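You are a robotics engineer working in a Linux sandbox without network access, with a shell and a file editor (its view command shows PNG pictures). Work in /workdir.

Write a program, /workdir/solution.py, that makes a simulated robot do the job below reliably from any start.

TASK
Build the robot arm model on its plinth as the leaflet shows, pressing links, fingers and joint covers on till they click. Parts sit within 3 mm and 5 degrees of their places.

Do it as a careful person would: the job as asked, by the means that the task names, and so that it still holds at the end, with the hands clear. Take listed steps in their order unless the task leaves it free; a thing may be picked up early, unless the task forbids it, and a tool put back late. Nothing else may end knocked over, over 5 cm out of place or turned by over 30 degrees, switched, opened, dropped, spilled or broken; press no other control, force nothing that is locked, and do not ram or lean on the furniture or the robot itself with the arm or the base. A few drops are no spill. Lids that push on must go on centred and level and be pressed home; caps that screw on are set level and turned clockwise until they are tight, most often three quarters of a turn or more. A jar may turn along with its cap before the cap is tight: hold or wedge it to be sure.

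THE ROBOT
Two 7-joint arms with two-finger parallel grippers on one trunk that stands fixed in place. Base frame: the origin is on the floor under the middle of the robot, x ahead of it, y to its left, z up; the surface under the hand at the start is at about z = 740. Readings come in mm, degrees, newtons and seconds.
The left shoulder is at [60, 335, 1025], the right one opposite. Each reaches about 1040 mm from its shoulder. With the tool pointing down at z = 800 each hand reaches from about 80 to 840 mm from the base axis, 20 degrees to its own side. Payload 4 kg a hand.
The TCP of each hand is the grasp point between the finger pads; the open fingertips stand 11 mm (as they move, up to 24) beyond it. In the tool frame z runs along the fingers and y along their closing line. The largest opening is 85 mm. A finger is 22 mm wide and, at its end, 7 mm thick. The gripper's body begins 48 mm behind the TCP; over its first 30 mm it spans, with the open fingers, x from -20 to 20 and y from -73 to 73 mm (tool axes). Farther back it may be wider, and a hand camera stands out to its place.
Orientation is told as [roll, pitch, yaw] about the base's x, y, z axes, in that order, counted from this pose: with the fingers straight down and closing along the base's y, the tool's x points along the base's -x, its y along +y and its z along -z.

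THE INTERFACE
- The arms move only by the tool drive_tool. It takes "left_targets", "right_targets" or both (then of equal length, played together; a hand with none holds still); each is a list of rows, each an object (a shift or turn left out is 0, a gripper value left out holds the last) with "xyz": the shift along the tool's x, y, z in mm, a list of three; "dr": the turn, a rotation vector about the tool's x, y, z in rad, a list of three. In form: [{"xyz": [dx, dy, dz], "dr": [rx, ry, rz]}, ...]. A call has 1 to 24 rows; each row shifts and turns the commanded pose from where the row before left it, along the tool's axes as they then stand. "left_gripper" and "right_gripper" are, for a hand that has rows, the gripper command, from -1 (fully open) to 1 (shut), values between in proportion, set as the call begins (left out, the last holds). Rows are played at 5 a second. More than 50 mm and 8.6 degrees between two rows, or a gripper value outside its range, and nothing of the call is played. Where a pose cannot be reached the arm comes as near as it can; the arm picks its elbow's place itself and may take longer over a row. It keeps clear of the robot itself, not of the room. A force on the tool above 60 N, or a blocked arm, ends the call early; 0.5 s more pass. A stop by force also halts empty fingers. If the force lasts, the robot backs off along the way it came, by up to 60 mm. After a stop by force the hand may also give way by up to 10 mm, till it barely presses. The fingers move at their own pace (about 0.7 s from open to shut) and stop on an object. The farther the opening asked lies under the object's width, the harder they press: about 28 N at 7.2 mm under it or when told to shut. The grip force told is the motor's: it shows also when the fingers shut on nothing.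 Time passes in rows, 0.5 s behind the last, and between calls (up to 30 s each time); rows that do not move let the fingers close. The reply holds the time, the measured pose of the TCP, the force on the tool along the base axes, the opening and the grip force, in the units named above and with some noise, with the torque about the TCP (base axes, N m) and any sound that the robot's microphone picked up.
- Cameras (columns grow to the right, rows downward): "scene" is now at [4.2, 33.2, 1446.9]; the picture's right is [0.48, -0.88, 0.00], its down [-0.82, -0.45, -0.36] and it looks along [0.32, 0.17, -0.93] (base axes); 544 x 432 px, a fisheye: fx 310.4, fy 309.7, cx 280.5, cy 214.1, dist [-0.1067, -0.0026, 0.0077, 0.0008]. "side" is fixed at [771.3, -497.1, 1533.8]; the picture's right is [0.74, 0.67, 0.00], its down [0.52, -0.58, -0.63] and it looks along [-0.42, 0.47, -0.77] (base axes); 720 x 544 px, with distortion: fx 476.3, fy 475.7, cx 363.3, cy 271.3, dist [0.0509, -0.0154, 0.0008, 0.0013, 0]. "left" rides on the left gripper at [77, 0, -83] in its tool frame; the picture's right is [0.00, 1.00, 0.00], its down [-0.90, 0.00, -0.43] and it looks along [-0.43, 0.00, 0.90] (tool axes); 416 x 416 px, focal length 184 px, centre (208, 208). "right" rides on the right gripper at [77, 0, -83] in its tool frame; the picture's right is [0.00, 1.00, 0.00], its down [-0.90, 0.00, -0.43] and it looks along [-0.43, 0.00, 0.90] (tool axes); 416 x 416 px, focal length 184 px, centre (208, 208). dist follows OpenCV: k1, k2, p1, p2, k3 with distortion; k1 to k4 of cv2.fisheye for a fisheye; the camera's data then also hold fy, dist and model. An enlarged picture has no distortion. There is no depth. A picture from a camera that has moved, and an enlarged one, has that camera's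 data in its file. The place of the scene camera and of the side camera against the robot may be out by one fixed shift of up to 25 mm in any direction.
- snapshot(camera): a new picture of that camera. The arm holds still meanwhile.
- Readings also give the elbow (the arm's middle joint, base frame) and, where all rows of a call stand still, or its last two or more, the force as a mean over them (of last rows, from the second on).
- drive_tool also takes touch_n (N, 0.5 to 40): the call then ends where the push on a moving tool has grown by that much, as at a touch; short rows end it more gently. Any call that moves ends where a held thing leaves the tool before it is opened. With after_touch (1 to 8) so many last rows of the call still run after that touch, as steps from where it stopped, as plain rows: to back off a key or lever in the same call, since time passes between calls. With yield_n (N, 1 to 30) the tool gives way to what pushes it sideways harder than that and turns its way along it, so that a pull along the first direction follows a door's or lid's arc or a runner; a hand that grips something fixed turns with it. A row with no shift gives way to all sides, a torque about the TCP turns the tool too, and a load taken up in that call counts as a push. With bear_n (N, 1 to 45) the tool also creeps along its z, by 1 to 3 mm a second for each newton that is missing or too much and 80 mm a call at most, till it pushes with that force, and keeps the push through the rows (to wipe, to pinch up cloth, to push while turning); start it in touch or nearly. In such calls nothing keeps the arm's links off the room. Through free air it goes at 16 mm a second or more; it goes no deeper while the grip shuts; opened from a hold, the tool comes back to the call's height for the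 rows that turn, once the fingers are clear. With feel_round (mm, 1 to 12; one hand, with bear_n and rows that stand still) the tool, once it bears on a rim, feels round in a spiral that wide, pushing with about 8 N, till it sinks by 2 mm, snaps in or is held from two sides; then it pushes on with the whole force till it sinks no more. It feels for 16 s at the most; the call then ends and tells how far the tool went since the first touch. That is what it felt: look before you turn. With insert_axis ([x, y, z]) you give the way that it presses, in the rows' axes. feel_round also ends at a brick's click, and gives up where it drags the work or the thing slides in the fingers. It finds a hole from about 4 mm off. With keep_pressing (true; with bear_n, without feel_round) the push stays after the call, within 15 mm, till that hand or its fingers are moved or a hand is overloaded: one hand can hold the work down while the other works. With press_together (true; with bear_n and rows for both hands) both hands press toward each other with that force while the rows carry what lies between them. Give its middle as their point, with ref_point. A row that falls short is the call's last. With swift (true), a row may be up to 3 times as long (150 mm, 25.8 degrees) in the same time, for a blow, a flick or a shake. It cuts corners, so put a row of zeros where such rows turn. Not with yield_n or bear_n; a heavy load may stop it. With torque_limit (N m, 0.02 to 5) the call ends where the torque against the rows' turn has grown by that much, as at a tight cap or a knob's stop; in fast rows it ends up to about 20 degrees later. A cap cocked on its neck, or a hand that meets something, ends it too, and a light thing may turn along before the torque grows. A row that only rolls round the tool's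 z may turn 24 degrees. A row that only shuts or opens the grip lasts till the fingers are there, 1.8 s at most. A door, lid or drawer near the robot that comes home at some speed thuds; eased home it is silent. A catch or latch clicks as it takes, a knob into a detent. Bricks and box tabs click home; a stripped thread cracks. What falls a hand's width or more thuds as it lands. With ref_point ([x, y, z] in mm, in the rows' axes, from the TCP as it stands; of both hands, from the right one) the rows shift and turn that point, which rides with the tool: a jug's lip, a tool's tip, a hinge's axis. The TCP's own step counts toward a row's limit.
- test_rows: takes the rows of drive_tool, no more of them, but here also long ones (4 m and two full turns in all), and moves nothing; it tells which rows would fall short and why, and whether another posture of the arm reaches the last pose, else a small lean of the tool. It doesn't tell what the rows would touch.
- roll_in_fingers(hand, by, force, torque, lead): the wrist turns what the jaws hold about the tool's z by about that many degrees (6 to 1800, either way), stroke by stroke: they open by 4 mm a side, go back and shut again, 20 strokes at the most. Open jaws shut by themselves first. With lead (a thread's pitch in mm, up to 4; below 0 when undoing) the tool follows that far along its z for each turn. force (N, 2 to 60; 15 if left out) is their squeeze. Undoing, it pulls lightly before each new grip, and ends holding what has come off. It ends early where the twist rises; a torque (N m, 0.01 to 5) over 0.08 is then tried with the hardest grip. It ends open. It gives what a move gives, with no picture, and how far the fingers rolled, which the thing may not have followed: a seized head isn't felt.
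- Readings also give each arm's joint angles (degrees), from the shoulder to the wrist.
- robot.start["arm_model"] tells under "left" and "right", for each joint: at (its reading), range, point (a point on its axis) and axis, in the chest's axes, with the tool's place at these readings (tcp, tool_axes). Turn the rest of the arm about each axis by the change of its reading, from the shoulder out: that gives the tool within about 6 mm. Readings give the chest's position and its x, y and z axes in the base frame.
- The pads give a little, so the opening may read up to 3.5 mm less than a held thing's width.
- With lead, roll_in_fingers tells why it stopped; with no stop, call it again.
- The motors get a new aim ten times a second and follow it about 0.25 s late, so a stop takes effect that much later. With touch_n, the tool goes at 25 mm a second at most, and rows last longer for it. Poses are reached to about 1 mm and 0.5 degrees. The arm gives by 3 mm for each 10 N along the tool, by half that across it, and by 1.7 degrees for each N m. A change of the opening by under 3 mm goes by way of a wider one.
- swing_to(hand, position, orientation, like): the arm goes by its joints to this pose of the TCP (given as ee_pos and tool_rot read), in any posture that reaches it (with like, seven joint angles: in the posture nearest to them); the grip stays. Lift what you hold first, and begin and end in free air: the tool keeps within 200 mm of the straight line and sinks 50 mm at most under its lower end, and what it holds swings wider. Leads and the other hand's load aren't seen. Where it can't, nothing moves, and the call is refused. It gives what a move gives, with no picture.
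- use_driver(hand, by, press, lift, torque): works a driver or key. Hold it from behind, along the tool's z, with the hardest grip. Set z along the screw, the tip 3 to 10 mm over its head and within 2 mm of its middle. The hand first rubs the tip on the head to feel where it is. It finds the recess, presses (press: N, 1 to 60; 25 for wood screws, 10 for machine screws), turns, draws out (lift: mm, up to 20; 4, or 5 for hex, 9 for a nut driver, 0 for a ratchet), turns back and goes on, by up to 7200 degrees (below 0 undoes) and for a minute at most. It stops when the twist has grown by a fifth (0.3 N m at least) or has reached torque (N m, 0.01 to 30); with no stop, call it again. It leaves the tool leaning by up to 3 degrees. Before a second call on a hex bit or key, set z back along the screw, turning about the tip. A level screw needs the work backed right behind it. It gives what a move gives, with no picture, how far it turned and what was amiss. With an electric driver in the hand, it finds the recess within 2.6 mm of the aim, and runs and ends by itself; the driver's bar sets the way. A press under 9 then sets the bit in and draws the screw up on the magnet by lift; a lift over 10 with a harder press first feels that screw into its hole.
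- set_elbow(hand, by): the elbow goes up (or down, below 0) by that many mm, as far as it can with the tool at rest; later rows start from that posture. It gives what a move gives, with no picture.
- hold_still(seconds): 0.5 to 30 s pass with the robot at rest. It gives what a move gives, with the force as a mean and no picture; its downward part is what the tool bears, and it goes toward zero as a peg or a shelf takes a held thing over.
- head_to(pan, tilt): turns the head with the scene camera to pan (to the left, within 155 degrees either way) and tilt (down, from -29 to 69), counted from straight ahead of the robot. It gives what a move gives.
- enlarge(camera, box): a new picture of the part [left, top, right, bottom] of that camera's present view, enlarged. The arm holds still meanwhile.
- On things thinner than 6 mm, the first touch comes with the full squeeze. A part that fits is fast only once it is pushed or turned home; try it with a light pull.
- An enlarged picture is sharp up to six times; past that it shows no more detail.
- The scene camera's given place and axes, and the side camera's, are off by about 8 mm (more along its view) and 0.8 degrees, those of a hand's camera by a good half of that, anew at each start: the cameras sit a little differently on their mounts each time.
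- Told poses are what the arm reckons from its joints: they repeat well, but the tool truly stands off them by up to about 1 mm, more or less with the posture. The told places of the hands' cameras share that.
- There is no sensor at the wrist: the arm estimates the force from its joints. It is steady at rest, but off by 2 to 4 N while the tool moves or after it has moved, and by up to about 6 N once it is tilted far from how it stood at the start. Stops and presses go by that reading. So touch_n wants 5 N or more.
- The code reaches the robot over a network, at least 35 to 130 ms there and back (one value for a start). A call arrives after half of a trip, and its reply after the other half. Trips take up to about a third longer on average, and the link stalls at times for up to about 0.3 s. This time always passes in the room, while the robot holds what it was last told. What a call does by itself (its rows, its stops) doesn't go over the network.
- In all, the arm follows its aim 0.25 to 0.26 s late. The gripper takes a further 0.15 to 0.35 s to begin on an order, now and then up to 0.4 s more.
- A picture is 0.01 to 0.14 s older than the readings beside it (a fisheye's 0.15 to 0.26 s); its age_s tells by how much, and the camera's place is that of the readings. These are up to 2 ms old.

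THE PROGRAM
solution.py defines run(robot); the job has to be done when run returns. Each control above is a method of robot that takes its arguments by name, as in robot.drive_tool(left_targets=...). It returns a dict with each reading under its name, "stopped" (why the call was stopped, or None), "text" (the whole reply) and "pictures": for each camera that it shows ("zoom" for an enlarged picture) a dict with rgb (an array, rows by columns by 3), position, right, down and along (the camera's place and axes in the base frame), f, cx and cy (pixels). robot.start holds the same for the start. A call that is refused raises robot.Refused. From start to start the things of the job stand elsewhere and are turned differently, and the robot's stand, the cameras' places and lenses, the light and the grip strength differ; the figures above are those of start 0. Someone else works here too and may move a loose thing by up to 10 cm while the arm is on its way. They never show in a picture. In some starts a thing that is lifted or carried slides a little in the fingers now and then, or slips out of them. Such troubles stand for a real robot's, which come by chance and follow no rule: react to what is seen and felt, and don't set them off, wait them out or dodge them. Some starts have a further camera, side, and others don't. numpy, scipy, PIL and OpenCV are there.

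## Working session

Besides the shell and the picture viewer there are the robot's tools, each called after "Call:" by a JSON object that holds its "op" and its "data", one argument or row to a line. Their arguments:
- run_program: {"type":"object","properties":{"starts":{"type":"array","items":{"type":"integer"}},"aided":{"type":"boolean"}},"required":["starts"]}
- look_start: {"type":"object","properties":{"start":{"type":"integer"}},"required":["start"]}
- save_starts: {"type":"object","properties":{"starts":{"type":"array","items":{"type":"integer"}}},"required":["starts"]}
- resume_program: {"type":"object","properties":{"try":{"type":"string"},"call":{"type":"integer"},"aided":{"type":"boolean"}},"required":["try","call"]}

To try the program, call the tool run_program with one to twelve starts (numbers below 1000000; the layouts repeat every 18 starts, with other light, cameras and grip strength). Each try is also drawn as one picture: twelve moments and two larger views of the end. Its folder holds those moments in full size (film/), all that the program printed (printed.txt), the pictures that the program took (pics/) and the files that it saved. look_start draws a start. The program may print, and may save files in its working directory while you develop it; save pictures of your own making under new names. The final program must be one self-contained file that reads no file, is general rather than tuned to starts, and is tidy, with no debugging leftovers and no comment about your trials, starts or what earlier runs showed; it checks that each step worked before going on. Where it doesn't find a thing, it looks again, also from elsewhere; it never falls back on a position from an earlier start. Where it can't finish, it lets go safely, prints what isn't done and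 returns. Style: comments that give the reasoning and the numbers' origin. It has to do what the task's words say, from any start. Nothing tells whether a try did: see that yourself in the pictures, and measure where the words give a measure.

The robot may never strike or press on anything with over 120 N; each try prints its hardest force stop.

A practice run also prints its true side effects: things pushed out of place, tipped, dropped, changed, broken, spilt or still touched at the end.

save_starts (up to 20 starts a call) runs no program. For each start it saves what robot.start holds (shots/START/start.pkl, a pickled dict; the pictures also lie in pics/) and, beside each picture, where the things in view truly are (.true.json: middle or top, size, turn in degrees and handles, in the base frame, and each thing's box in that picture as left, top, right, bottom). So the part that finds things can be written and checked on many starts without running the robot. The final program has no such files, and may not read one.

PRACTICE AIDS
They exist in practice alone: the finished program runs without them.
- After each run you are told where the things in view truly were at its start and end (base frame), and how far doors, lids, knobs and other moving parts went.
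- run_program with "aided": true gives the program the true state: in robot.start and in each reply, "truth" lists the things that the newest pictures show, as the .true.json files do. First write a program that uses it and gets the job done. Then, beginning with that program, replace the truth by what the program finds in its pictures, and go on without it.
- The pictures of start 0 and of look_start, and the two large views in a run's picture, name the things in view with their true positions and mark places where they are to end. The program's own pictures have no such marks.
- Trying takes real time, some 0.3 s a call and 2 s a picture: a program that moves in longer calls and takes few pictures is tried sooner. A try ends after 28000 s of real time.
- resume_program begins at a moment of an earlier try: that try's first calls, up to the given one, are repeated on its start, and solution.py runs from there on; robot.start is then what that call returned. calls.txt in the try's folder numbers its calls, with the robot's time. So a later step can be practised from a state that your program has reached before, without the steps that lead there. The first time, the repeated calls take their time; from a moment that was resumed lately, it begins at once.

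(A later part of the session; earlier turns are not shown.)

```bash
cd /workdir && cat src/a_head.py src/b_parts.py
```

```text
import collections
import contextlib
import functools
import itertools

import cv2
import numpy as np
from scipy.cluster.hierarchy import fcluster, linkage
from scipy.sparse.csgraph import dijkstra
from scipy.spatial import ConvexHull, cKDTree
from scipy.spatial.distance import cdist
from scipy.spatial.transform import Rotation

X, Y, Z = np.eye(3)
TOOL_DOWN = np.diag([-1.0, 1.0, -1.0])      # the tool's axes at roll = pitch = yaw = 0


class Trouble(Exception):
    """A step did not work; the caller looks again and tries anew."""

    weight = 1


class Lost(Trouble):
    """Something is not to be seen anywhere. More of the same search is seldom any use."""

    weight = 6


# --------------------------------------------------------------------------------------
# Poses: 4 x 4 matrices in mm
# --------------------------------------------------------------------------------------

def pose(R=np.eye(3), p=(0, 0, 0)):
    T = np.eye(4)
    T[:3, :3], T[:3, 3] = R, p
    return T


def shift(*p):
    return pose(p=np.ravel(p))


def turn(axis, degrees):
    return pose(cv2.Rodrigues(np.asarray(axis, float) * np.radians(degrees))[0])


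def inv(T):
    return pose(T[:3, :3].T, -T[:3, :3].T @ T[:3, 3])


def apply(T, points):
    return np.asarray(points, float) @ T[:3, :3].T + T[:3, 3]


def rotvec(T):
    return Rotation.from_matrix(T[:3, :3]).as_rotvec()


def from_six(d):
    """The pose made of a shift (mm) and a rotation vector (rad)."""
    return pose(cv2.Rodrigues(np.array(d[3:], float))[0], d[:3])


def to_six(T):
    return np.r_[T[:3, 3], rotvec(T)]


def apart(A, B):
    """Distance (mm) and angle (degrees) between two poses."""
    d = to_six(inv(A) @ B)
    return np.linalg.norm(d[:3]), np.degrees(np.linalg.norm(d[3:]))


def unit(v):
    return v / np.linalg.norm(v, axis=-1, keepdims=True)


def slant(v):
    """A unit vector's angle from straight up, in degrees."""
    return np.degrees(np.arccos(np.clip(v[2], -1, 1)))


def heading(T):
    return np.degrees(np.arctan2(T[1, 0], T[0, 0]))


def levelled(T, z):
    """The same place and heading, flat at that height."""
    return shift(T[0, 3], T[1, 3], z) @ turn(Z, heading(T))


def tool_pose(position, rpy):
    return pose(Rotation.from_euler("xyz", rpy, degrees=True).as_matrix() @ TOOL_DOWN, position)


# --------------------------------------------------------------------------------------
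# The kit
#
# Sizes are those of the parts, measured in enlarged pictures. A part's frame has its origin
# in the mouth of its socket, x to the model's right, y up in the finished model and z out of
# its face, so a part that lies pegs up has z up and its origin on the table.
# --------------------------------------------------------------------------------------

def circle(x, y, radius, n=48):
    a = np.arange(n) * 2 * np.pi / n
    return np.c_[x + radius * np.cos(a), y + radius * np.sin(a)]


def hull(*points):
    points = np.vstack(points)
    return points[cv2.convexHull(points.astype(np.float32), returnPoints=False)[:, 0]]


def prism(outline, z0, z1, chamfer=0.0):
    """The corners of a convex prism with chamfered ends."""
    along = unit(np.roll(outline, -1, 0) - outline)
    inward = np.c_[-along[:, 1], along[:, 0]]
    before = np.roll(inward, 1, 0)
    end = outline + chamfer * (inward + before) / (1 + np.sum(inward * before, 1))[:, None]
    rings = ((end, z0), (outline, z0 + chamfer), (outline, z1 - chamfer), (end, z1))
    return np.vstack([np.c_[ring, np.full(len(ring), z)] for ring, z in rings])


def box(x, y, z):
    return np.array(list(itertools.product(x, y, z)), float)


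def surface(piece, gap=5.0):
    """Points at most about gap mm apart over a piece, taken as a prism along z."""
    outline = hull(piece[:, :2]).astype(np.float32)
    low, high = piece.min(0), piece.max(0)
    x, y, z = (np.linspace(a, b, int((b - a) / gap) + 2) for a, b in zip(low, high))
    flat = [p for p in itertools.product(x, y) if cv2.pointPolygonTest(outline, p, False) >= 0]
    for a, b in zip(outline, np.roll(outline, -1, 0)):
        flat += list(np.linspace(a, b, int(np.linalg.norm(b - a) / gap) + 1, endpoint=False))
    return np.array([(*p, h) for p in flat for h in z[[0, -1]]])


class Kind:
    """A part's colour and shape: convex pieces, the plate first; pegs are (x, y, radius, length)."""

    def __init__(self, name, colour, outline, thick, pegs=(), more=(), foot=0.0):
        self.name, self.colour, self.thick, self.pegs = name, colour, thick, pegs
        self.solid = [prism(outline, foot, thick, min(0.7, thick - foot)), *more]
        self.pieces = self.solid + [prism(circle(x, y, r, 16), thick, thick + length)
                                    for x, y, r, length in pegs]
        self.corners = np.vstack(self.pieces)
        self.points = np.vstack([surface(piece) for piece in self.pieces])
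        self.middle = np.r_[(self.corners.min(0) + self.corners.max(0))[:2] / 2, (foot + thick) / 2]
        self.radius = np.linalg.norm((self.corners - self.middle)[:, :2], axis=1).max()

    def peg_length(self, at):
        return next(length for x, y, _, length in self.pegs if (x, y) == at)


def rounded(xs, ys, radius):
    return hull(*(circle(x, y, radius) for x in xs for y in ys))


ELBOW = (-35, 92)                       # from the shoulder, on the upper arm
WRIST = (108, 22)                       # from the elbow, on the forearm
KNUCKLES = ((-17, -35), (17, -35))      # from the wrist, on the gripper body
HOLE = (-18, 26)                        # the middle of the plinth's hole; its label is at -y
TENON = np.vstack([box((-16, 16), (-70.8, -52), (0,)), box((-12, 12), (-70.8, -52), (20,)),
                   box((-14.6, 14.6), (-72,), (1.2,)), box((-11, 11), (-72,), (18.8,))])

PLINTH = Kind("plinth", "grey", rounded((-63, 63), (-44, 44), 12), 26)
LABEL = Kind("plinth's label", "yellow", hull(box((-56, 56), (-50, -32), (0,))[:, :2]), 26, foot=26)
POST = Kind("shoulder post", "green", hull(circle(0, 0, 25.9), [(-23, -52), (23, -52)]), 20,
            [(0, 0, 10, 11)], [TENON])
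UPPER = Kind("upper arm", "blue", hull(circle(0, 0, 23.9), circle(*ELBOW, 19.9)), 16,
             [(*ELBOW, 8.5, 10), (0, 0, 7.5, 7)])
FORE = Kind("forearm", "green", hull(circle(0, 0, 19.9), circle(*WRIST, 15.9)), 14,
            [(*WRIST, 7, 9), (0, 0, 7, 7)])
BODY = Kind("gripper body", "blue", hull(circle(0, 0, 15.95), rounded((-23, 23), (-41, -29), 4)), 14,
            [(*KNUCKLES[0], 4.8, 8), (*KNUCKLES[1], 4.8, 8), (0, 0, 6, 7)])
FINGER = Kind("finger", "orange", hull(circle(0, 0, 9), circle(0, -40, 4)), 12)
LARGE, MEDIUM, SMALL = (Kind(f"{size} cover", "grey", hull(circle(0, 0, radius)), 11)
                        for size, radius in (("large", 19), ("medium", 16), ("small", 13)))
COVERS = (LARGE, MEDIUM, SMALL)
KINDS = (POST, UPPER, FORE, BODY, FINGER, *COVERS)


class Thing:
    """A part at a pose."""

    def __init__(self, kind, T=np.eye(4)):
        self.kind, self.T = kind, T

    def middle(self):
        return apply(self.T, self.kind.middle)

    def corners(self):
        return apply(self.T, self.kind.corners)

    def pieces(self):
        return [apply(self.T, piece) for piece in self.kind.pieces]

    def points(self):
        return apply(self.T, self.kind.points)

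    def tilt(self):
        """0 degrees when its face is up, 90 on its edge, 180 face down."""
        return slant(self.T[:3, 2])


# --------------------------------------------------------------------------------------
# The hand, and ways to hold the parts
# --------------------------------------------------------------------------------------

def tip_length(opening):
    """How far the fingertips stand beyond the TCP (11 mm open, 24 mm shut; their link swings)."""
    return float(np.interp(opening, [0, 20, 40, 60, 85], [24, 24, 22.6, 19.1, 11.2]))


def finger_boxes(opening):
    """Boxes (x, y and z ranges in the tool frame) round the pads, then round the links behind them."""
    tip, half = tip_length(opening), opening / 2
    one = np.array([((-11, 11), (half, half + 7.5), (tip - 38, tip)),
                    ((-11, 11), (half + 7, half + 15), (tip - 50, tip - 14)),
                    ((-20, 20), (half - 4, half + 15), (-48, tip - 38)),
                    ((-14, 14), (half + 15, half + 33), (-48, tip - 44)),
                    ((-20, 20), (0, 73), (-78, -48))])
    other = one.copy()
    other[:, 1] = -one[:, 1, ::-1]
    return np.stack([one, other], 1).reshape(-1, 3, 2)


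# The rest of the hand, as seen in pictures: the gripper's housing, the camera, the wrist's visor.
HAND = np.array([((-62, 40), (-45, 45), (-145, -70)),
                 ((0, 93), (-16, 16), (-110, -68)),
                 ((0, 88), (-47, 47), (-195, -145))], float)
LIMBS = np.array([47, 54, 57, 57])      # radii of the wrist, the forearm, the upper arm and its base
STEEPEST = 60                       # degrees from upright; beyond that the hand meets the table


def from_hand(points, opening):
    """How far each point (tool frame) is from the hand."""
    boxes = np.vstack([finger_boxes(opening), HAND])
    outside = (np.maximum(np.maximum(low[:, None] - along, along - high[:, None]), 0)
               for along, (low, high) in zip(points.T, boxes.transpose(1, 2, 0)))
    return np.sqrt(sum(part ** 2 for part in outside).min(0))


def undersides(T, opening):
    """The height of the lowest corner of each of the hand's boxes, the two pads first."""
    return T[2, 3] + (np.vstack([finger_boxes(opening), HAND]) * T[2, :3, None]).min(2).sum(1)


def across(kind, at, side):
    """A frame in the middle between two pads that close on the part's sides, and their distance."""
    frame = shift(*at, 0) @ turn(Z, side)
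    x, y, _ = apply(inv(frame), kind.points).T
    y = y[np.abs(x) <= 11]          # a pad is 22 mm wide
    return frame @ shift(0, (y.max() + y.min()) / 2, 0), np.ptp(y)


class Grip:
    """The tool's pose G in a part's frame, the part's width there, and the opening to come with."""

    def __init__(self, G, width, play=16.0, rank=0):
        self.G, self.width, self.opening = G, width, min(width + play, 85)
        self.rank = rank        # the lower, the safer

    def back(self, T):
        """The way the open hand comes from and leaves by, with the part at T."""
        return -(T @ self.G)[:3, 2]


class Hold(Grip):
    """A grip on a part that lies face up: where, with the camera toward which side, leaning how far.

    The lean is about the closing line, toward the camera, so the pads stay flat on the part's
    sides. The fingertips end lift mm over the part's back: they touch neither the table nor,
    later, the part that it is pressed on.
    """

    def __init__(self, kind, at, side, lean=0, width=None, lift=2.0, **rest):
        frame, width = (shift(*at, 0) @ turn(Z, side), width) if width else across(kind, at, side)
        self.side, self.lean = side, lean
        low_corner = 11 * np.sin(np.radians(abs(lean)))
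        super().__init__(frame @ shift(-lean / 6, 0, lift + low_corner) @ turn(Y, lean) @ turn(X, 180)
                         @ shift(0, 0, -tip_length(width - 2)), width, **rest)

    def back(self, T):
        return Z


def direction(v):
    return np.degrees(np.arctan2(v[1], v[0]))


# For building, a part is held at its socket, so that the push goes straight through the grip.
# The three low joints get a lean, which lifts the level arm clear of what lies on the table.
BUILD = {POST: ((0, -2), 90, 15), UPPER: ((-1, 3), direction(ELBOW), 15),
         FORE: ((4, 1), direction(WRIST), 0), BODY: ((0, -14.5), 180, 0), FINGER: ((0, -3), 90, 0),
         LARGE: ((0, 0), 90, 8), MEDIUM: ((0, 0), 90, 0), SMALL: ((0, 0), 90, 0)}


# For carrying, it is held near its middle where there is room.
CARRY = {POST: [((0, -8), 90)],
         UPPER: [(np.multiply(ELBOW, share), direction(ELBOW)) for share in (0.45, 0.1, 0.9)],
         FORE: [(np.multiply(WRIST, share), direction(WRIST)) for share in (0.45, 0.1, 0.9)],
         BODY: [((0, -14.5), 0), ((0, -35), 90)],
         FINGER: [((0, -8), 90), ((0, -17), 0), ((0, -8), 60), ((0, -8), 120)],
         **{kind: [((0, 0), side) for side in range(0, 180, 30)] for kind in COVERS}}


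def carrying_holds(kind):
    """The holds for moving a part about the table, the upright ones first."""
    if kind is PLINTH:      # too wide for the jaws, but the wall between its hole and its back is not
        return [Hold(kind, (HOLE[0], 46), side, lean, width=20, lift=12, play=6)
                for lean in (0, -12) for side in (0, 180)]
    holds = [Hold(kind, at, side + back, lean, rank=rank * (kind not in COVERS))
             for lean in (0, -20, 20, -35, -48) for rank, (at, side) in enumerate(CARRY[kind]) for back in (0, 180)]
    # A part with no room beside it is taken by a peg, the pads in line with its weight.
    return holds + [Hold(kind, (x, y), direction(kind.middle - (x, y, 0)) + side, width=2 * radius,
                         lift=kind.thick + 1, play=10)
                    for x, y, radius, _ in kind.pegs[:1] for side in (90, 270)]


def pinches(thing):
    """Grips on a part however it lies: on its sides or on face and back, from wherever is open."""
    kind, floor, found = thing.kind, thing.corners()[:, 2].min(), []
    lines = [(frame @ shift(0, 0, kind.thick / 2), width)
             for frame, width in (across(kind, *grip) for grip in CARRY[kind])]
    lines.append((shift(kind.middle) @ turn(X, 90), kind.thick))
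    for rank, (frame, width) in enumerate(lines):
        tip = tip_length(width - 2)
        for angle, back in itertools.product(range(0, 360, 6), (0, 180)):
            T = thing.T @ frame @ turn(Y, angle) @ turn(Z, back)
            if slant(-T[:3, 2]) > STEEPEST or slant(T[:3, 1] * np.sign(T[2, 1])) < 55:
                continue
            depth = 9
            if rank == len(lines) - 1:      # face and back: only 17 mm in from the edge, to let it lean far
                x, _, z = apply(inv(T), thing.points()).T
                depth = min(depth, 17 + z[np.abs(x) < 6].min())
            T = T @ shift(0, 0, depth - tip)
            up = unit(Z - T[:3, 1] * T[2, 1])       # along the pads
            rise = max(floor + 3 - undersides(T, width + 16)[:2].min(), 0) / up[2]
            grip = Grip(inv(thing.T) @ shift(up * rise) @ T, width, rank=rank * (kind not in COVERS))
            if rise < 12.5 and from_hand(apply(inv(grip.G), kind.points), grip.opening).min() > 3:
                found.append(grip)
    return found


def tipped(kind, grip, degrees):
    """The pose of a face-up part after it is tipped up by so much, toward an upright hand."""
    toward = unit(-grip.G[:3, 2] * (1, 1, 0) + 1e-6 * X)
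    far_edge = shift(toward * (kind.corners @ toward).min())
    T = far_edge @ turn(np.cross(toward, Z), degrees) @ inv(far_edge)
    return shift(0, 0, -apply(T, kind.corners)[:, 2].min()) @ T


class Step:
    """A step of the leaflet: a part, its seat in the plinth's frame, and the step that bears it."""

    def __init__(self, kind, host=None, at=(0, 0), name=None):
        self.kind, self.host, self.name = kind, host, name or kind.name
        self.hold = Hold(kind, *BUILD[kind])
        if host is None:    # upright in the hole, its shoulders on the plinth, its peg to the label
            self.seat = shift(HOLE[0], HOLE[1] + POST.thick / 2, PLINTH.thick + 52) @ turn(X, 90)
        else:
            self.seat = host.seat @ shift(*at, host.kind.thick)
        self.way = -Z if host is None else Y        # the way it goes in, in the plinth's frame
        self.depth = 20 if host is None else host.kind.peg_length(at)
        # The rearmost part on the joint's axis is the one to brace.
        self.backing = host.host if host and host.host and at == (0, 0) else host


def leaflet():
    post = Step(POST)
    upper = Step(UPPER, post)
    fore = Step(FORE, upper, ELBOW)
    body = Step(BODY, fore, WRIST)
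    fingers = [Step(FINGER, body, at, f"{which} finger") for at, which in zip(KNUCKLES, ("inner", "outer"))]
    return [post, upper, fore, body, *fingers, Step(SMALL, body), Step(MEDIUM, fore), Step(LARGE, upper)]


STEPS = leaflet()
```

```bash
cd /workdir && cat src/c_vision.py src/d_kin.py src/e_arm.py
```

```text
# --------------------------------------------------------------------------------------
# Measuring: a known shape is fitted to the edges in pictures
# --------------------------------------------------------------------------------------

class View:
    """A picture without distortion, and the camera's pose (x right, y down, z along)."""

    def __init__(self, picture, mount_error=np.eye(4), hidden=()):
        axes = np.array([picture["right"], picture["down"], picture["along"]]).T
        self.told = pose(Rotation.from_matrix(axes).as_matrix(), picture["position"])
        self.T = self.told @ mount_error
        self.rgb = np.asarray(picture["rgb"], np.float32)
        self.f = picture["f"]
        self.centre = np.array([picture["cx"], picture["cy"]]) - 0.5    # in array indices
        self.size = np.array(self.rgb.shape[1::-1])
        self.hidden = list(hidden)      # convex pieces (base frame) that cover part of the view

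    def project(self, points, T=None):
        v = apply(inv(self.T if T is None else T), points)
        return self.centre + self.f * v[..., :2] / np.maximum(v[..., 2:], 1.0)

    def rays(self, pixels):
        flat = (np.asarray(pixels, float) - self.centre) / self.f
        return np.concatenate([flat, np.ones_like(flat[..., :1])], -1) @ self.T[:3, :3].T

    def on_level(self, pixels, z):
        rays = self.rays(pixels)
        return self.T[:3, 3] + rays * (z - self.T[2, 3]) / rays[..., 2:]

    def scale(self, point):
        """Pixels to a millimetre at that point."""
        return self.f / max(apply(inv(self.T), point)[2], 1.0)

    def mask(self, pieces, margin=0):
        mask = np.zeros(self.rgb.shape[:2], np.uint8)
        for piece in pieces:
            depth = apply(inv(self.T), piece)[:, 2] - 15        # what is nearer than that is cut off
            front, back = piece[depth > 0, None], piece[depth <= 0]
            if not len(front):
                continue
            share = depth[depth > 0, None] / (depth[depth > 0, None] - depth[depth <= 0])
            cut = np.concatenate([front, front + share[..., None] * (back - front)], 1).reshape(-1, 3)
            corners = cv2.convexHull(np.round(np.clip(self.project(cut), -1e6, 1e6)).astype(np.int32))
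            cv2.fillConvexPoly(mask, corners, 1)
            if margin:
                cv2.polylines(mask, [corners], True, 1, 2 * margin + 1)
        return mask


def sample(picture, pixels):
    """The picture's values at rows of pixels, in batches that OpenCV takes."""
    return np.concatenate([cv2.remap(picture, rows, None, cv2.INTER_LINEAR, borderMode=cv2.BORDER_REPLICATE)
                           for rows in np.array_split(pixels.astype(np.float32), len(pixels) // 30000 + 1)])


def likeness(rgb, colour):
    """0 to 1: how much a pixel has that colour. Ratios of channels hold in shadow too.

    Grey has no such scale: it is only darker and bluer than the table beside it, and not coloured.
    """
    r, g, b = np.moveaxis(rgb, -1, 0)
    if colour == "grey":
        value = rgb.max(-1) + 10
        return (2 * np.clip(np.log((b + 10) / (r + 10)), -0.25, 0.15) - np.log(value)
                - 4 * np.maximum(np.ptp(rgb, axis=-1) / value - 0.17, 0))
    lead = {"green": g - np.maximum(r, 0.8 * b + 0.2 * r),
            "blue": b - np.maximum(r, 0.7 * g + 0.3 * r),
            "orange": np.minimum(r - b, 2 * (r - g)) * 0.6,
            "yellow": np.minimum(np.minimum(r, g) - b, 2 * g - r - b + 10)}[colour]
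    return np.clip((lead / (rgb.max(-1) + 12) - 0.08) / 0.17, 0, 1)


def rim_points(view, T, kind, around=()):
    """Points (in the part's frame) on its outline in the view, and the outward normals there."""
    points, normals = [], []
    for piece in kind.solid:
        pixels = view.project(apply(T, piece))
        ring = cv2.convexHull(pixels.astype(np.float32), returnPoints=False)[:, 0]
        a, b = ring, np.roll(ring, -1)
        side = pixels[b] - pixels[a]
        length = np.linalg.norm(side, axis=1) + 1e-9
        ends = np.cumsum(length)
        spots = np.arange(1, ends[-1], np.clip(ends[-1] / 150, 2, 6))
        k = np.searchsorted(ends, spots)
        share = (1 - (ends[k] - spots) / length[k])[:, None]
        point = piece[a[k]] * (1 - share) + piece[b[k]] * share
        normal = (side / length[:, None])[k] @ np.array([[0, -1], [1, 0]])
        others = [apply(T, other) for other in kind.pieces if other is not piece]
        covered = view.mask([*others, *around, *view.hidden], 3)
        covered[:4], covered[-4:], covered[:, :4], covered[:, -4:] = 1, 1, 1, 1
        u = np.clip(np.round(view.project(apply(T, point))), 0, view.size - 1).astype(int)
        seen = covered[u[:, 1], u[:, 0]] == 0
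        points.append(point[seen])
        normals.append(normal[seen])
    return np.vstack(points), np.vstack(normals)


def find_edges(view, pixels, normals, colour, reach):
    """How far (px) along each normal the part really ends; NaN where no such edge is in reach."""
    step, depth = 0.5, 7        # each side of an edge is averaged over 7 steps of half a pixel
    s = np.arange(-round(reach / step) - depth, round(reach / step) + depth + 1) * step
    line = pixels[:, None] + s[None, :, None] * normals[:, None]
    across = (normals @ np.array([[0, 1], [-1, 0]]))[:, None]
    rgb = np.mean([sample(view.rgb, line + k * across) for k in (-1.5, 0, 1.5)], 0)
    total = np.cumsum(likeness(rgb, colour), 1) / depth
    fall = 2 * total[:, depth:-depth] - total[:, :-2 * depth] - total[:, 2 * depth:]
    if colour == "grey":        # on the plinth, a cover may be the lighter one
        fall = np.maximum(fall, -0.6 * fall)
    rows = np.arange(len(pixels))
    best = np.argmax(fall - 0.25 * np.abs(s[depth:-depth]) / max(reach, 3), 1)
    clear = fall[rows, best] > (0.2 if colour == "grey" else 0.35)
    # The colour ratio tells which edge it is, the steepest change next to it tells where.
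    slope = np.linalg.norm(rgb[:, 2:] - rgb[:, :-2], axis=2)
    near = best[:, None] + depth - 1 + np.arange(-4, 5)
    peak = near[rows, np.argmax(slope[rows[:, None], near], 1)]
    before, at, after = (slope[rows, peak + k] for k in (-1, 0, 1))
    fine = np.clip(0.5 * (before - after) / np.minimum(before - 2 * at + after, -1e-6), -1, 1)
    found = s[peak + 1] + fine * step
    spot = pixels + found[:, None] * normals
    clear &= np.all((spot > 2) & (spot < view.size - 3), 1)
    return np.where(clear, found, np.nan)


def match(view, T, kind, reach_mm, around=()):
    """Rim points with the edge pixels found for them, and how many points were tried."""
    points, normals = rim_points(view, T, kind, around)
    if not len(points):
        return points, normals, normals, 0
    pixels = view.project(apply(T, points))
    reach = max(2.0, reach_mm * view.scale(apply(T, kind.middle)))
    off = find_edges(view, pixels, normals, kind.colour, reach)
    ok = np.isfinite(off)
    return points[ok], normals[ok], (pixels + off[:, None] * normals)[ok], len(points)


def solve_robustly(misses, d, spread, cut):
    """Gauss-Newton on misses(d) in px, with Tukey's weights; d has the given prior spread."""
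    nudge = np.diag(spread) * 1e-3
    for _ in range(4):
        miss = misses(d)
        J = np.array([misses(d + n) - miss for n in nudge]).T * 1e3
        weight = np.clip(1 - (miss / cut) ** 2, 0, 1) ** 2 / (0.5 * cut) ** 2
        normal = J.T @ (J * weight[:, None]) + np.eye(len(d))
        d = d - spread * np.linalg.solve(normal, J.T @ (weight * miss) + d / spread)
    return d


def spread_of(shifts, turns):
    return np.r_[np.broadcast_to(shifts, 3), np.radians(np.broadcast_to(turns, 3))]


def fit(parts, guess, views, spread, reach=5.0, around=(), prior=None):
    """The pose of a rigid group of parts, and the share of its visible rim that lies on an edge.

    spread tells how far the pose may be from the prior (else the guess), along and about the
    group's own axes; around are other pieces, over which the rim is not used.
    """
    prior = guess if prior is None else prior
    d = to_six(inv(prior) @ guess)
    scale = max(view.scale(apply(guess, parts[-1].middle())) for view in views)
    for mm in [*np.geomspace(reach, 0.6, 5), 0.5]:
        T, found = prior @ from_six(d), []
        for view, part in itertools.product(views, parts):
            others = [apply(T, piece) for other in parts if other is not part for piece in other.pieces()]
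            points, *rest = match(view, T @ part.T, part.kind, mm, [*around, *others])
            found.append((view, apply(part.T, points), *rest))
        if sum(len(m[1]) for m in found) < 12:
            return guess, 0.0

        def misses(d):
            T = prior @ from_six(d)
            return np.concatenate([np.sum((view.project(apply(T, points)) - edges) * normals, 1)
                                   for view, points, normals, edges, _ in found])

        d = solve_robustly(misses, d, spread, max(1.2, 1.3 * mm * scale * min(1, mm)))
    close = np.abs(misses(d)) < max(0.8, 0.25 * scale)
    return prior @ from_six(d), close.sum() / max(sum(m[4] for m in found), 40)

# --------------------------------------------------------------------------------------
# The arms' kinematics
# --------------------------------------------------------------------------------------

class Chain:
    """One arm's joints, from robot.start["arm_model"]."""

    MARGIN = np.array([15, 8, 15, 5, 20, 8, 14])   # degrees kept from the joints' ends

    def __init__(self, model, chest):
        self.at = np.array(model["at"])
        self.range = np.array(model["range"])
        self.points = apply(chest, model["point"])
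        self.axes = unit(np.array(model["axis"]) @ chest[:3, :3].T)
        self.tool = chest @ pose(Rotation.from_matrix(np.array(model["tool_axes"]).T).as_matrix(),
                                 model["tcp"])
        self.shoulder = self.points[1]
        self.side = np.sign(self.shoulder[1])
        self.wrist = apply(inv(self.tool), self.points[5])
        self.span = np.linalg.norm(self.points[[3, 5]] - self.points[[1, 3]], axis=1)

    def forward(self, q):
        """The tool's pose, and a point on each joint's axis and that axis."""
        R, t = np.eye(3), np.zeros(3)
        points, axes = np.empty((7, 3)), np.empty((7, 3))
        for j, angle in enumerate(np.radians(q - self.at)):
            points[j], axes[j] = R @ self.points[j] + t, R @ self.axes[j]
            R = R @ cv2.Rodrigues(self.axes[j] * angle)[0]
            t = points[j] - R @ self.points[j]
        return pose(R, t) @ self.tool, points, axes

    def refine(self, goal, q):
        """Newton steps from q to the goal; joint 3, which sets the elbow, stays."""
        q, free = np.array(q, float), [0, 1, 3, 4, 5, 6]
        for _ in range(30):
            T, points, axes = self.forward(q)
            error = np.r_[(goal[:3, 3] - T[:3, 3]) / 300, rotvec(goal @ inv(T))]
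            if np.abs(error).max() < 1e-3:
                return q
            J = np.hstack([np.cross(axes, T[:3, 3] - points) / 300, axes]).T[:, free]
            step = np.degrees(J.T @ np.linalg.solve(J @ J.T + 1e-3 * np.eye(6), error))
            q[free] += step * min(1, 30 / np.abs(step).max())
        return None

    def within(self, q, share=1.0):
        """Whether the joints keep that share of their margins."""
        margin = share * self.MARGIN
        return bool(np.all((q > self.range[:, 0] + margin) & (q < self.range[:, 1] - margin)))

    def solve(self, goal):
        """Joint angles for the pose with the elbow high and outward, or None.

        The wrist is bent the way it is at the start, so no move has to pass its straight posture.
        """
        to_wrist = apply(goal, self.wrist) - self.shoulder
        upper, lower = self.span
        bend = (to_wrist @ to_wrist - upper ** 2 - lower ** 2) / (2 * upper * lower)
        if not np.cos(np.radians(self.range[3, 1] - self.MARGIN[3])) < bend < np.cos(np.radians(25)):
            return None
        bearing = -self.side * np.degrees(np.arctan2(to_wrist[1], to_wrist[0]))
        for elbow in (-45, -62, -20, -78, 5):
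            q = np.array([bearing + elbow / 2, 45, elbow, np.degrees(np.arccos(bend)), 20, 60, 0])
            T, _, axes = self.forward(q)
            q[6] += np.degrees(rotvec(goal @ inv(T)) @ axes[6])
            q = self.refine(goal, q)
            if q is None:
                continue
            if q[5] < 0:
                q = np.r_[q[:4], q[4] + 180, -q[5], q[6] + 180]
            q = (q + 180) % 360 - 180
            if q[5] > 18 and self.within(q):
                return q
        return None

# --------------------------------------------------------------------------------------
# Moving an arm and using its camera
# --------------------------------------------------------------------------------------

class Arm:
    def __init__(self, rig, name):
        self.rig, self.name = rig, name
        start = rig.robot.start
        self.chain = Chain(start["arm_model"][name],
                           pose(np.array(start["chest axes"]).T, start["chest position"]))
        self.aim = self.now()           # the commanded pose, which the rows count from
        self.lens = View(start["pictures"][name])
        self.mount = inv(self.now()) @ self.lens.told
        self.mount_error = np.eye(4)
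        self.load = None                # the part it holds, as a Thing in the tool frame
        self.hold = None                # and how it holds it

    def other(self):
        return self.rig.left if self is self.rig.right else self.rig.right

    def read(self, what):
        return np.array(self.rig.reading[f"{self.name}_{what}"], float)

    def now(self):
        return tool_pose(self.read("ee_pos"), self.read("tool_rot"))

    def joints(self):
        return self.read("joint angles")

    def force(self):
        return self.read("force")

    def opening(self):
        return float(self.read("grip_width"))

    def camera(self):
        """The camera's pose in the tool frame."""
        return self.mount @ self.mount_error

    def drive(self, rows, opening=None, **options):
        if opening is not None:
            options[f"{self.name}_gripper"] = float(1 - 2 * np.clip(opening, 0, 85) / 85)
        return self.rig.call("drive_tool", **{f"{self.name}_targets": rows}, **options)

    def move(self, *goals, step=40.0, rest=0, opening=None, **options):
        """Straight lines through the goals, step mm a row. Returns why it stopped, or None."""
        poses = [self.aim]
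        for goal in goals:
            start = poses[-1]
            d = to_six(inv(start) @ goal)
            n = max(1, int(np.ceil(np.linalg.norm(d[:3]) / step)), int(np.ceil(apart(start, goal)[1] / 8)))
            poses += [start @ from_six(d * k / n) for k in range(1, n + 1)]
        poses += [poses[-1]] * rest
        rows = [to_six(inv(a) @ b) for a, b in zip(poses, poses[1:])]
        rows = [{"xyz": d[:3].tolist(), "dr": d[3:].tolist()} for d in rows]
        for k in range(0, len(rows), 24):
            reply = self.drive(rows[k:k + 24], opening, **options)
            self.aim = poses[min(k + 24, len(rows))]
            if reply["stopped"] or "out of reach" in reply["text"]:
                self.aim = self.now()
                return reply["stopped"] or "out of reach"
        return None

    def go(self, *goals, **options):
        """A move through free air, where any stop is trouble."""
        stop = self.move(*goals, **options)
        if stop:
            raise Trouble(f"{self.name} arm: {stop}")

    def settle(self, goal, within=0.35, step=40.0):
        """Goes to the goal and takes out what the joints' friction leaves over."""
        self.go(goal, rest=2, step=step)
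        for _ in range(4):
            distance, angle = apart(self.now(), goal)
            if distance < within and angle < within:
                break
            # Joints that stick overshoot a full correction.
            self.go(self.aim @ from_six(0.6 * to_six(inv(self.now()) @ goal)), rest=2)

    def grip(self, opening):
        self.move(self.aim, opening=opening)

    def swing(self, q):
        """Goes to these joint angles; by rows along the same way if the robot will not swing."""
        goal = self.chain.forward(q)[0]
        rpy = Rotation.from_matrix(goal[:3, :3] @ TOOL_DOWN).as_euler("xyz", degrees=True)
        try:
            stop = self.rig.call("swing_to", hand=self.name, position=goal[:3, 3].tolist(),
                                 orientation=rpy.tolist(), like=np.asarray(q).tolist())["stopped"]
            self.aim = self.now() if stop else goal
        except self.rig.robot.Refused:
            stop = self.move(*(self.chain.forward(k)[0] for k in np.linspace(self.joints(), q, 9)[1:]))
        if stop:
            raise Trouble(f"{self.name} arm: {stop}")

    def view(self, points=None, margin=8.0):
        """A picture: the whole view, or enlarged round these points and so many mm more."""
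        if points is None:
            picture = self.rig.call("snapshot", camera=self.name)["pictures"][self.name]
        else:
            T, full = self.now() @ self.camera(), self.lens.size[0]
            pixels = np.clip(self.lens.project(points, T), 0, full)
            low, high = pixels.min(0), pixels.max(0)
            room = margin * self.lens.f / max(apply(inv(T), points)[:, 2].mean(), 50)
            half = np.clip((high - low).max() / 2 + room, full / 12, full / 2)      # six times at most
            centre = np.clip((low + high) / 2, half, full - half)
            window = np.r_[centre - half, centre + half].tolist()
            picture = self.rig.call("enlarge", camera=self.name, box=window)["pictures"]["zoom"]
        hidden = [apply(self.now(), box(*ranges)) for ranges in finger_boxes(self.opening())]
        return View(picture, self.mount_error, hidden)


class Rig:
    """The robot with its latest readings."""

    def __init__(self, robot):
        self.robot, self.reading, self.heard = robot, dict(robot.start), ""
        self.left, self.right = Arm(self, "left"), Arm(self, "right")

    def call(self, control, **arguments):
        reply = getattr(self.robot, control)(**arguments)
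        self.reading.update(reply)
        self.heard += " " + str(reply.get("heard") or "")
        return reply
```

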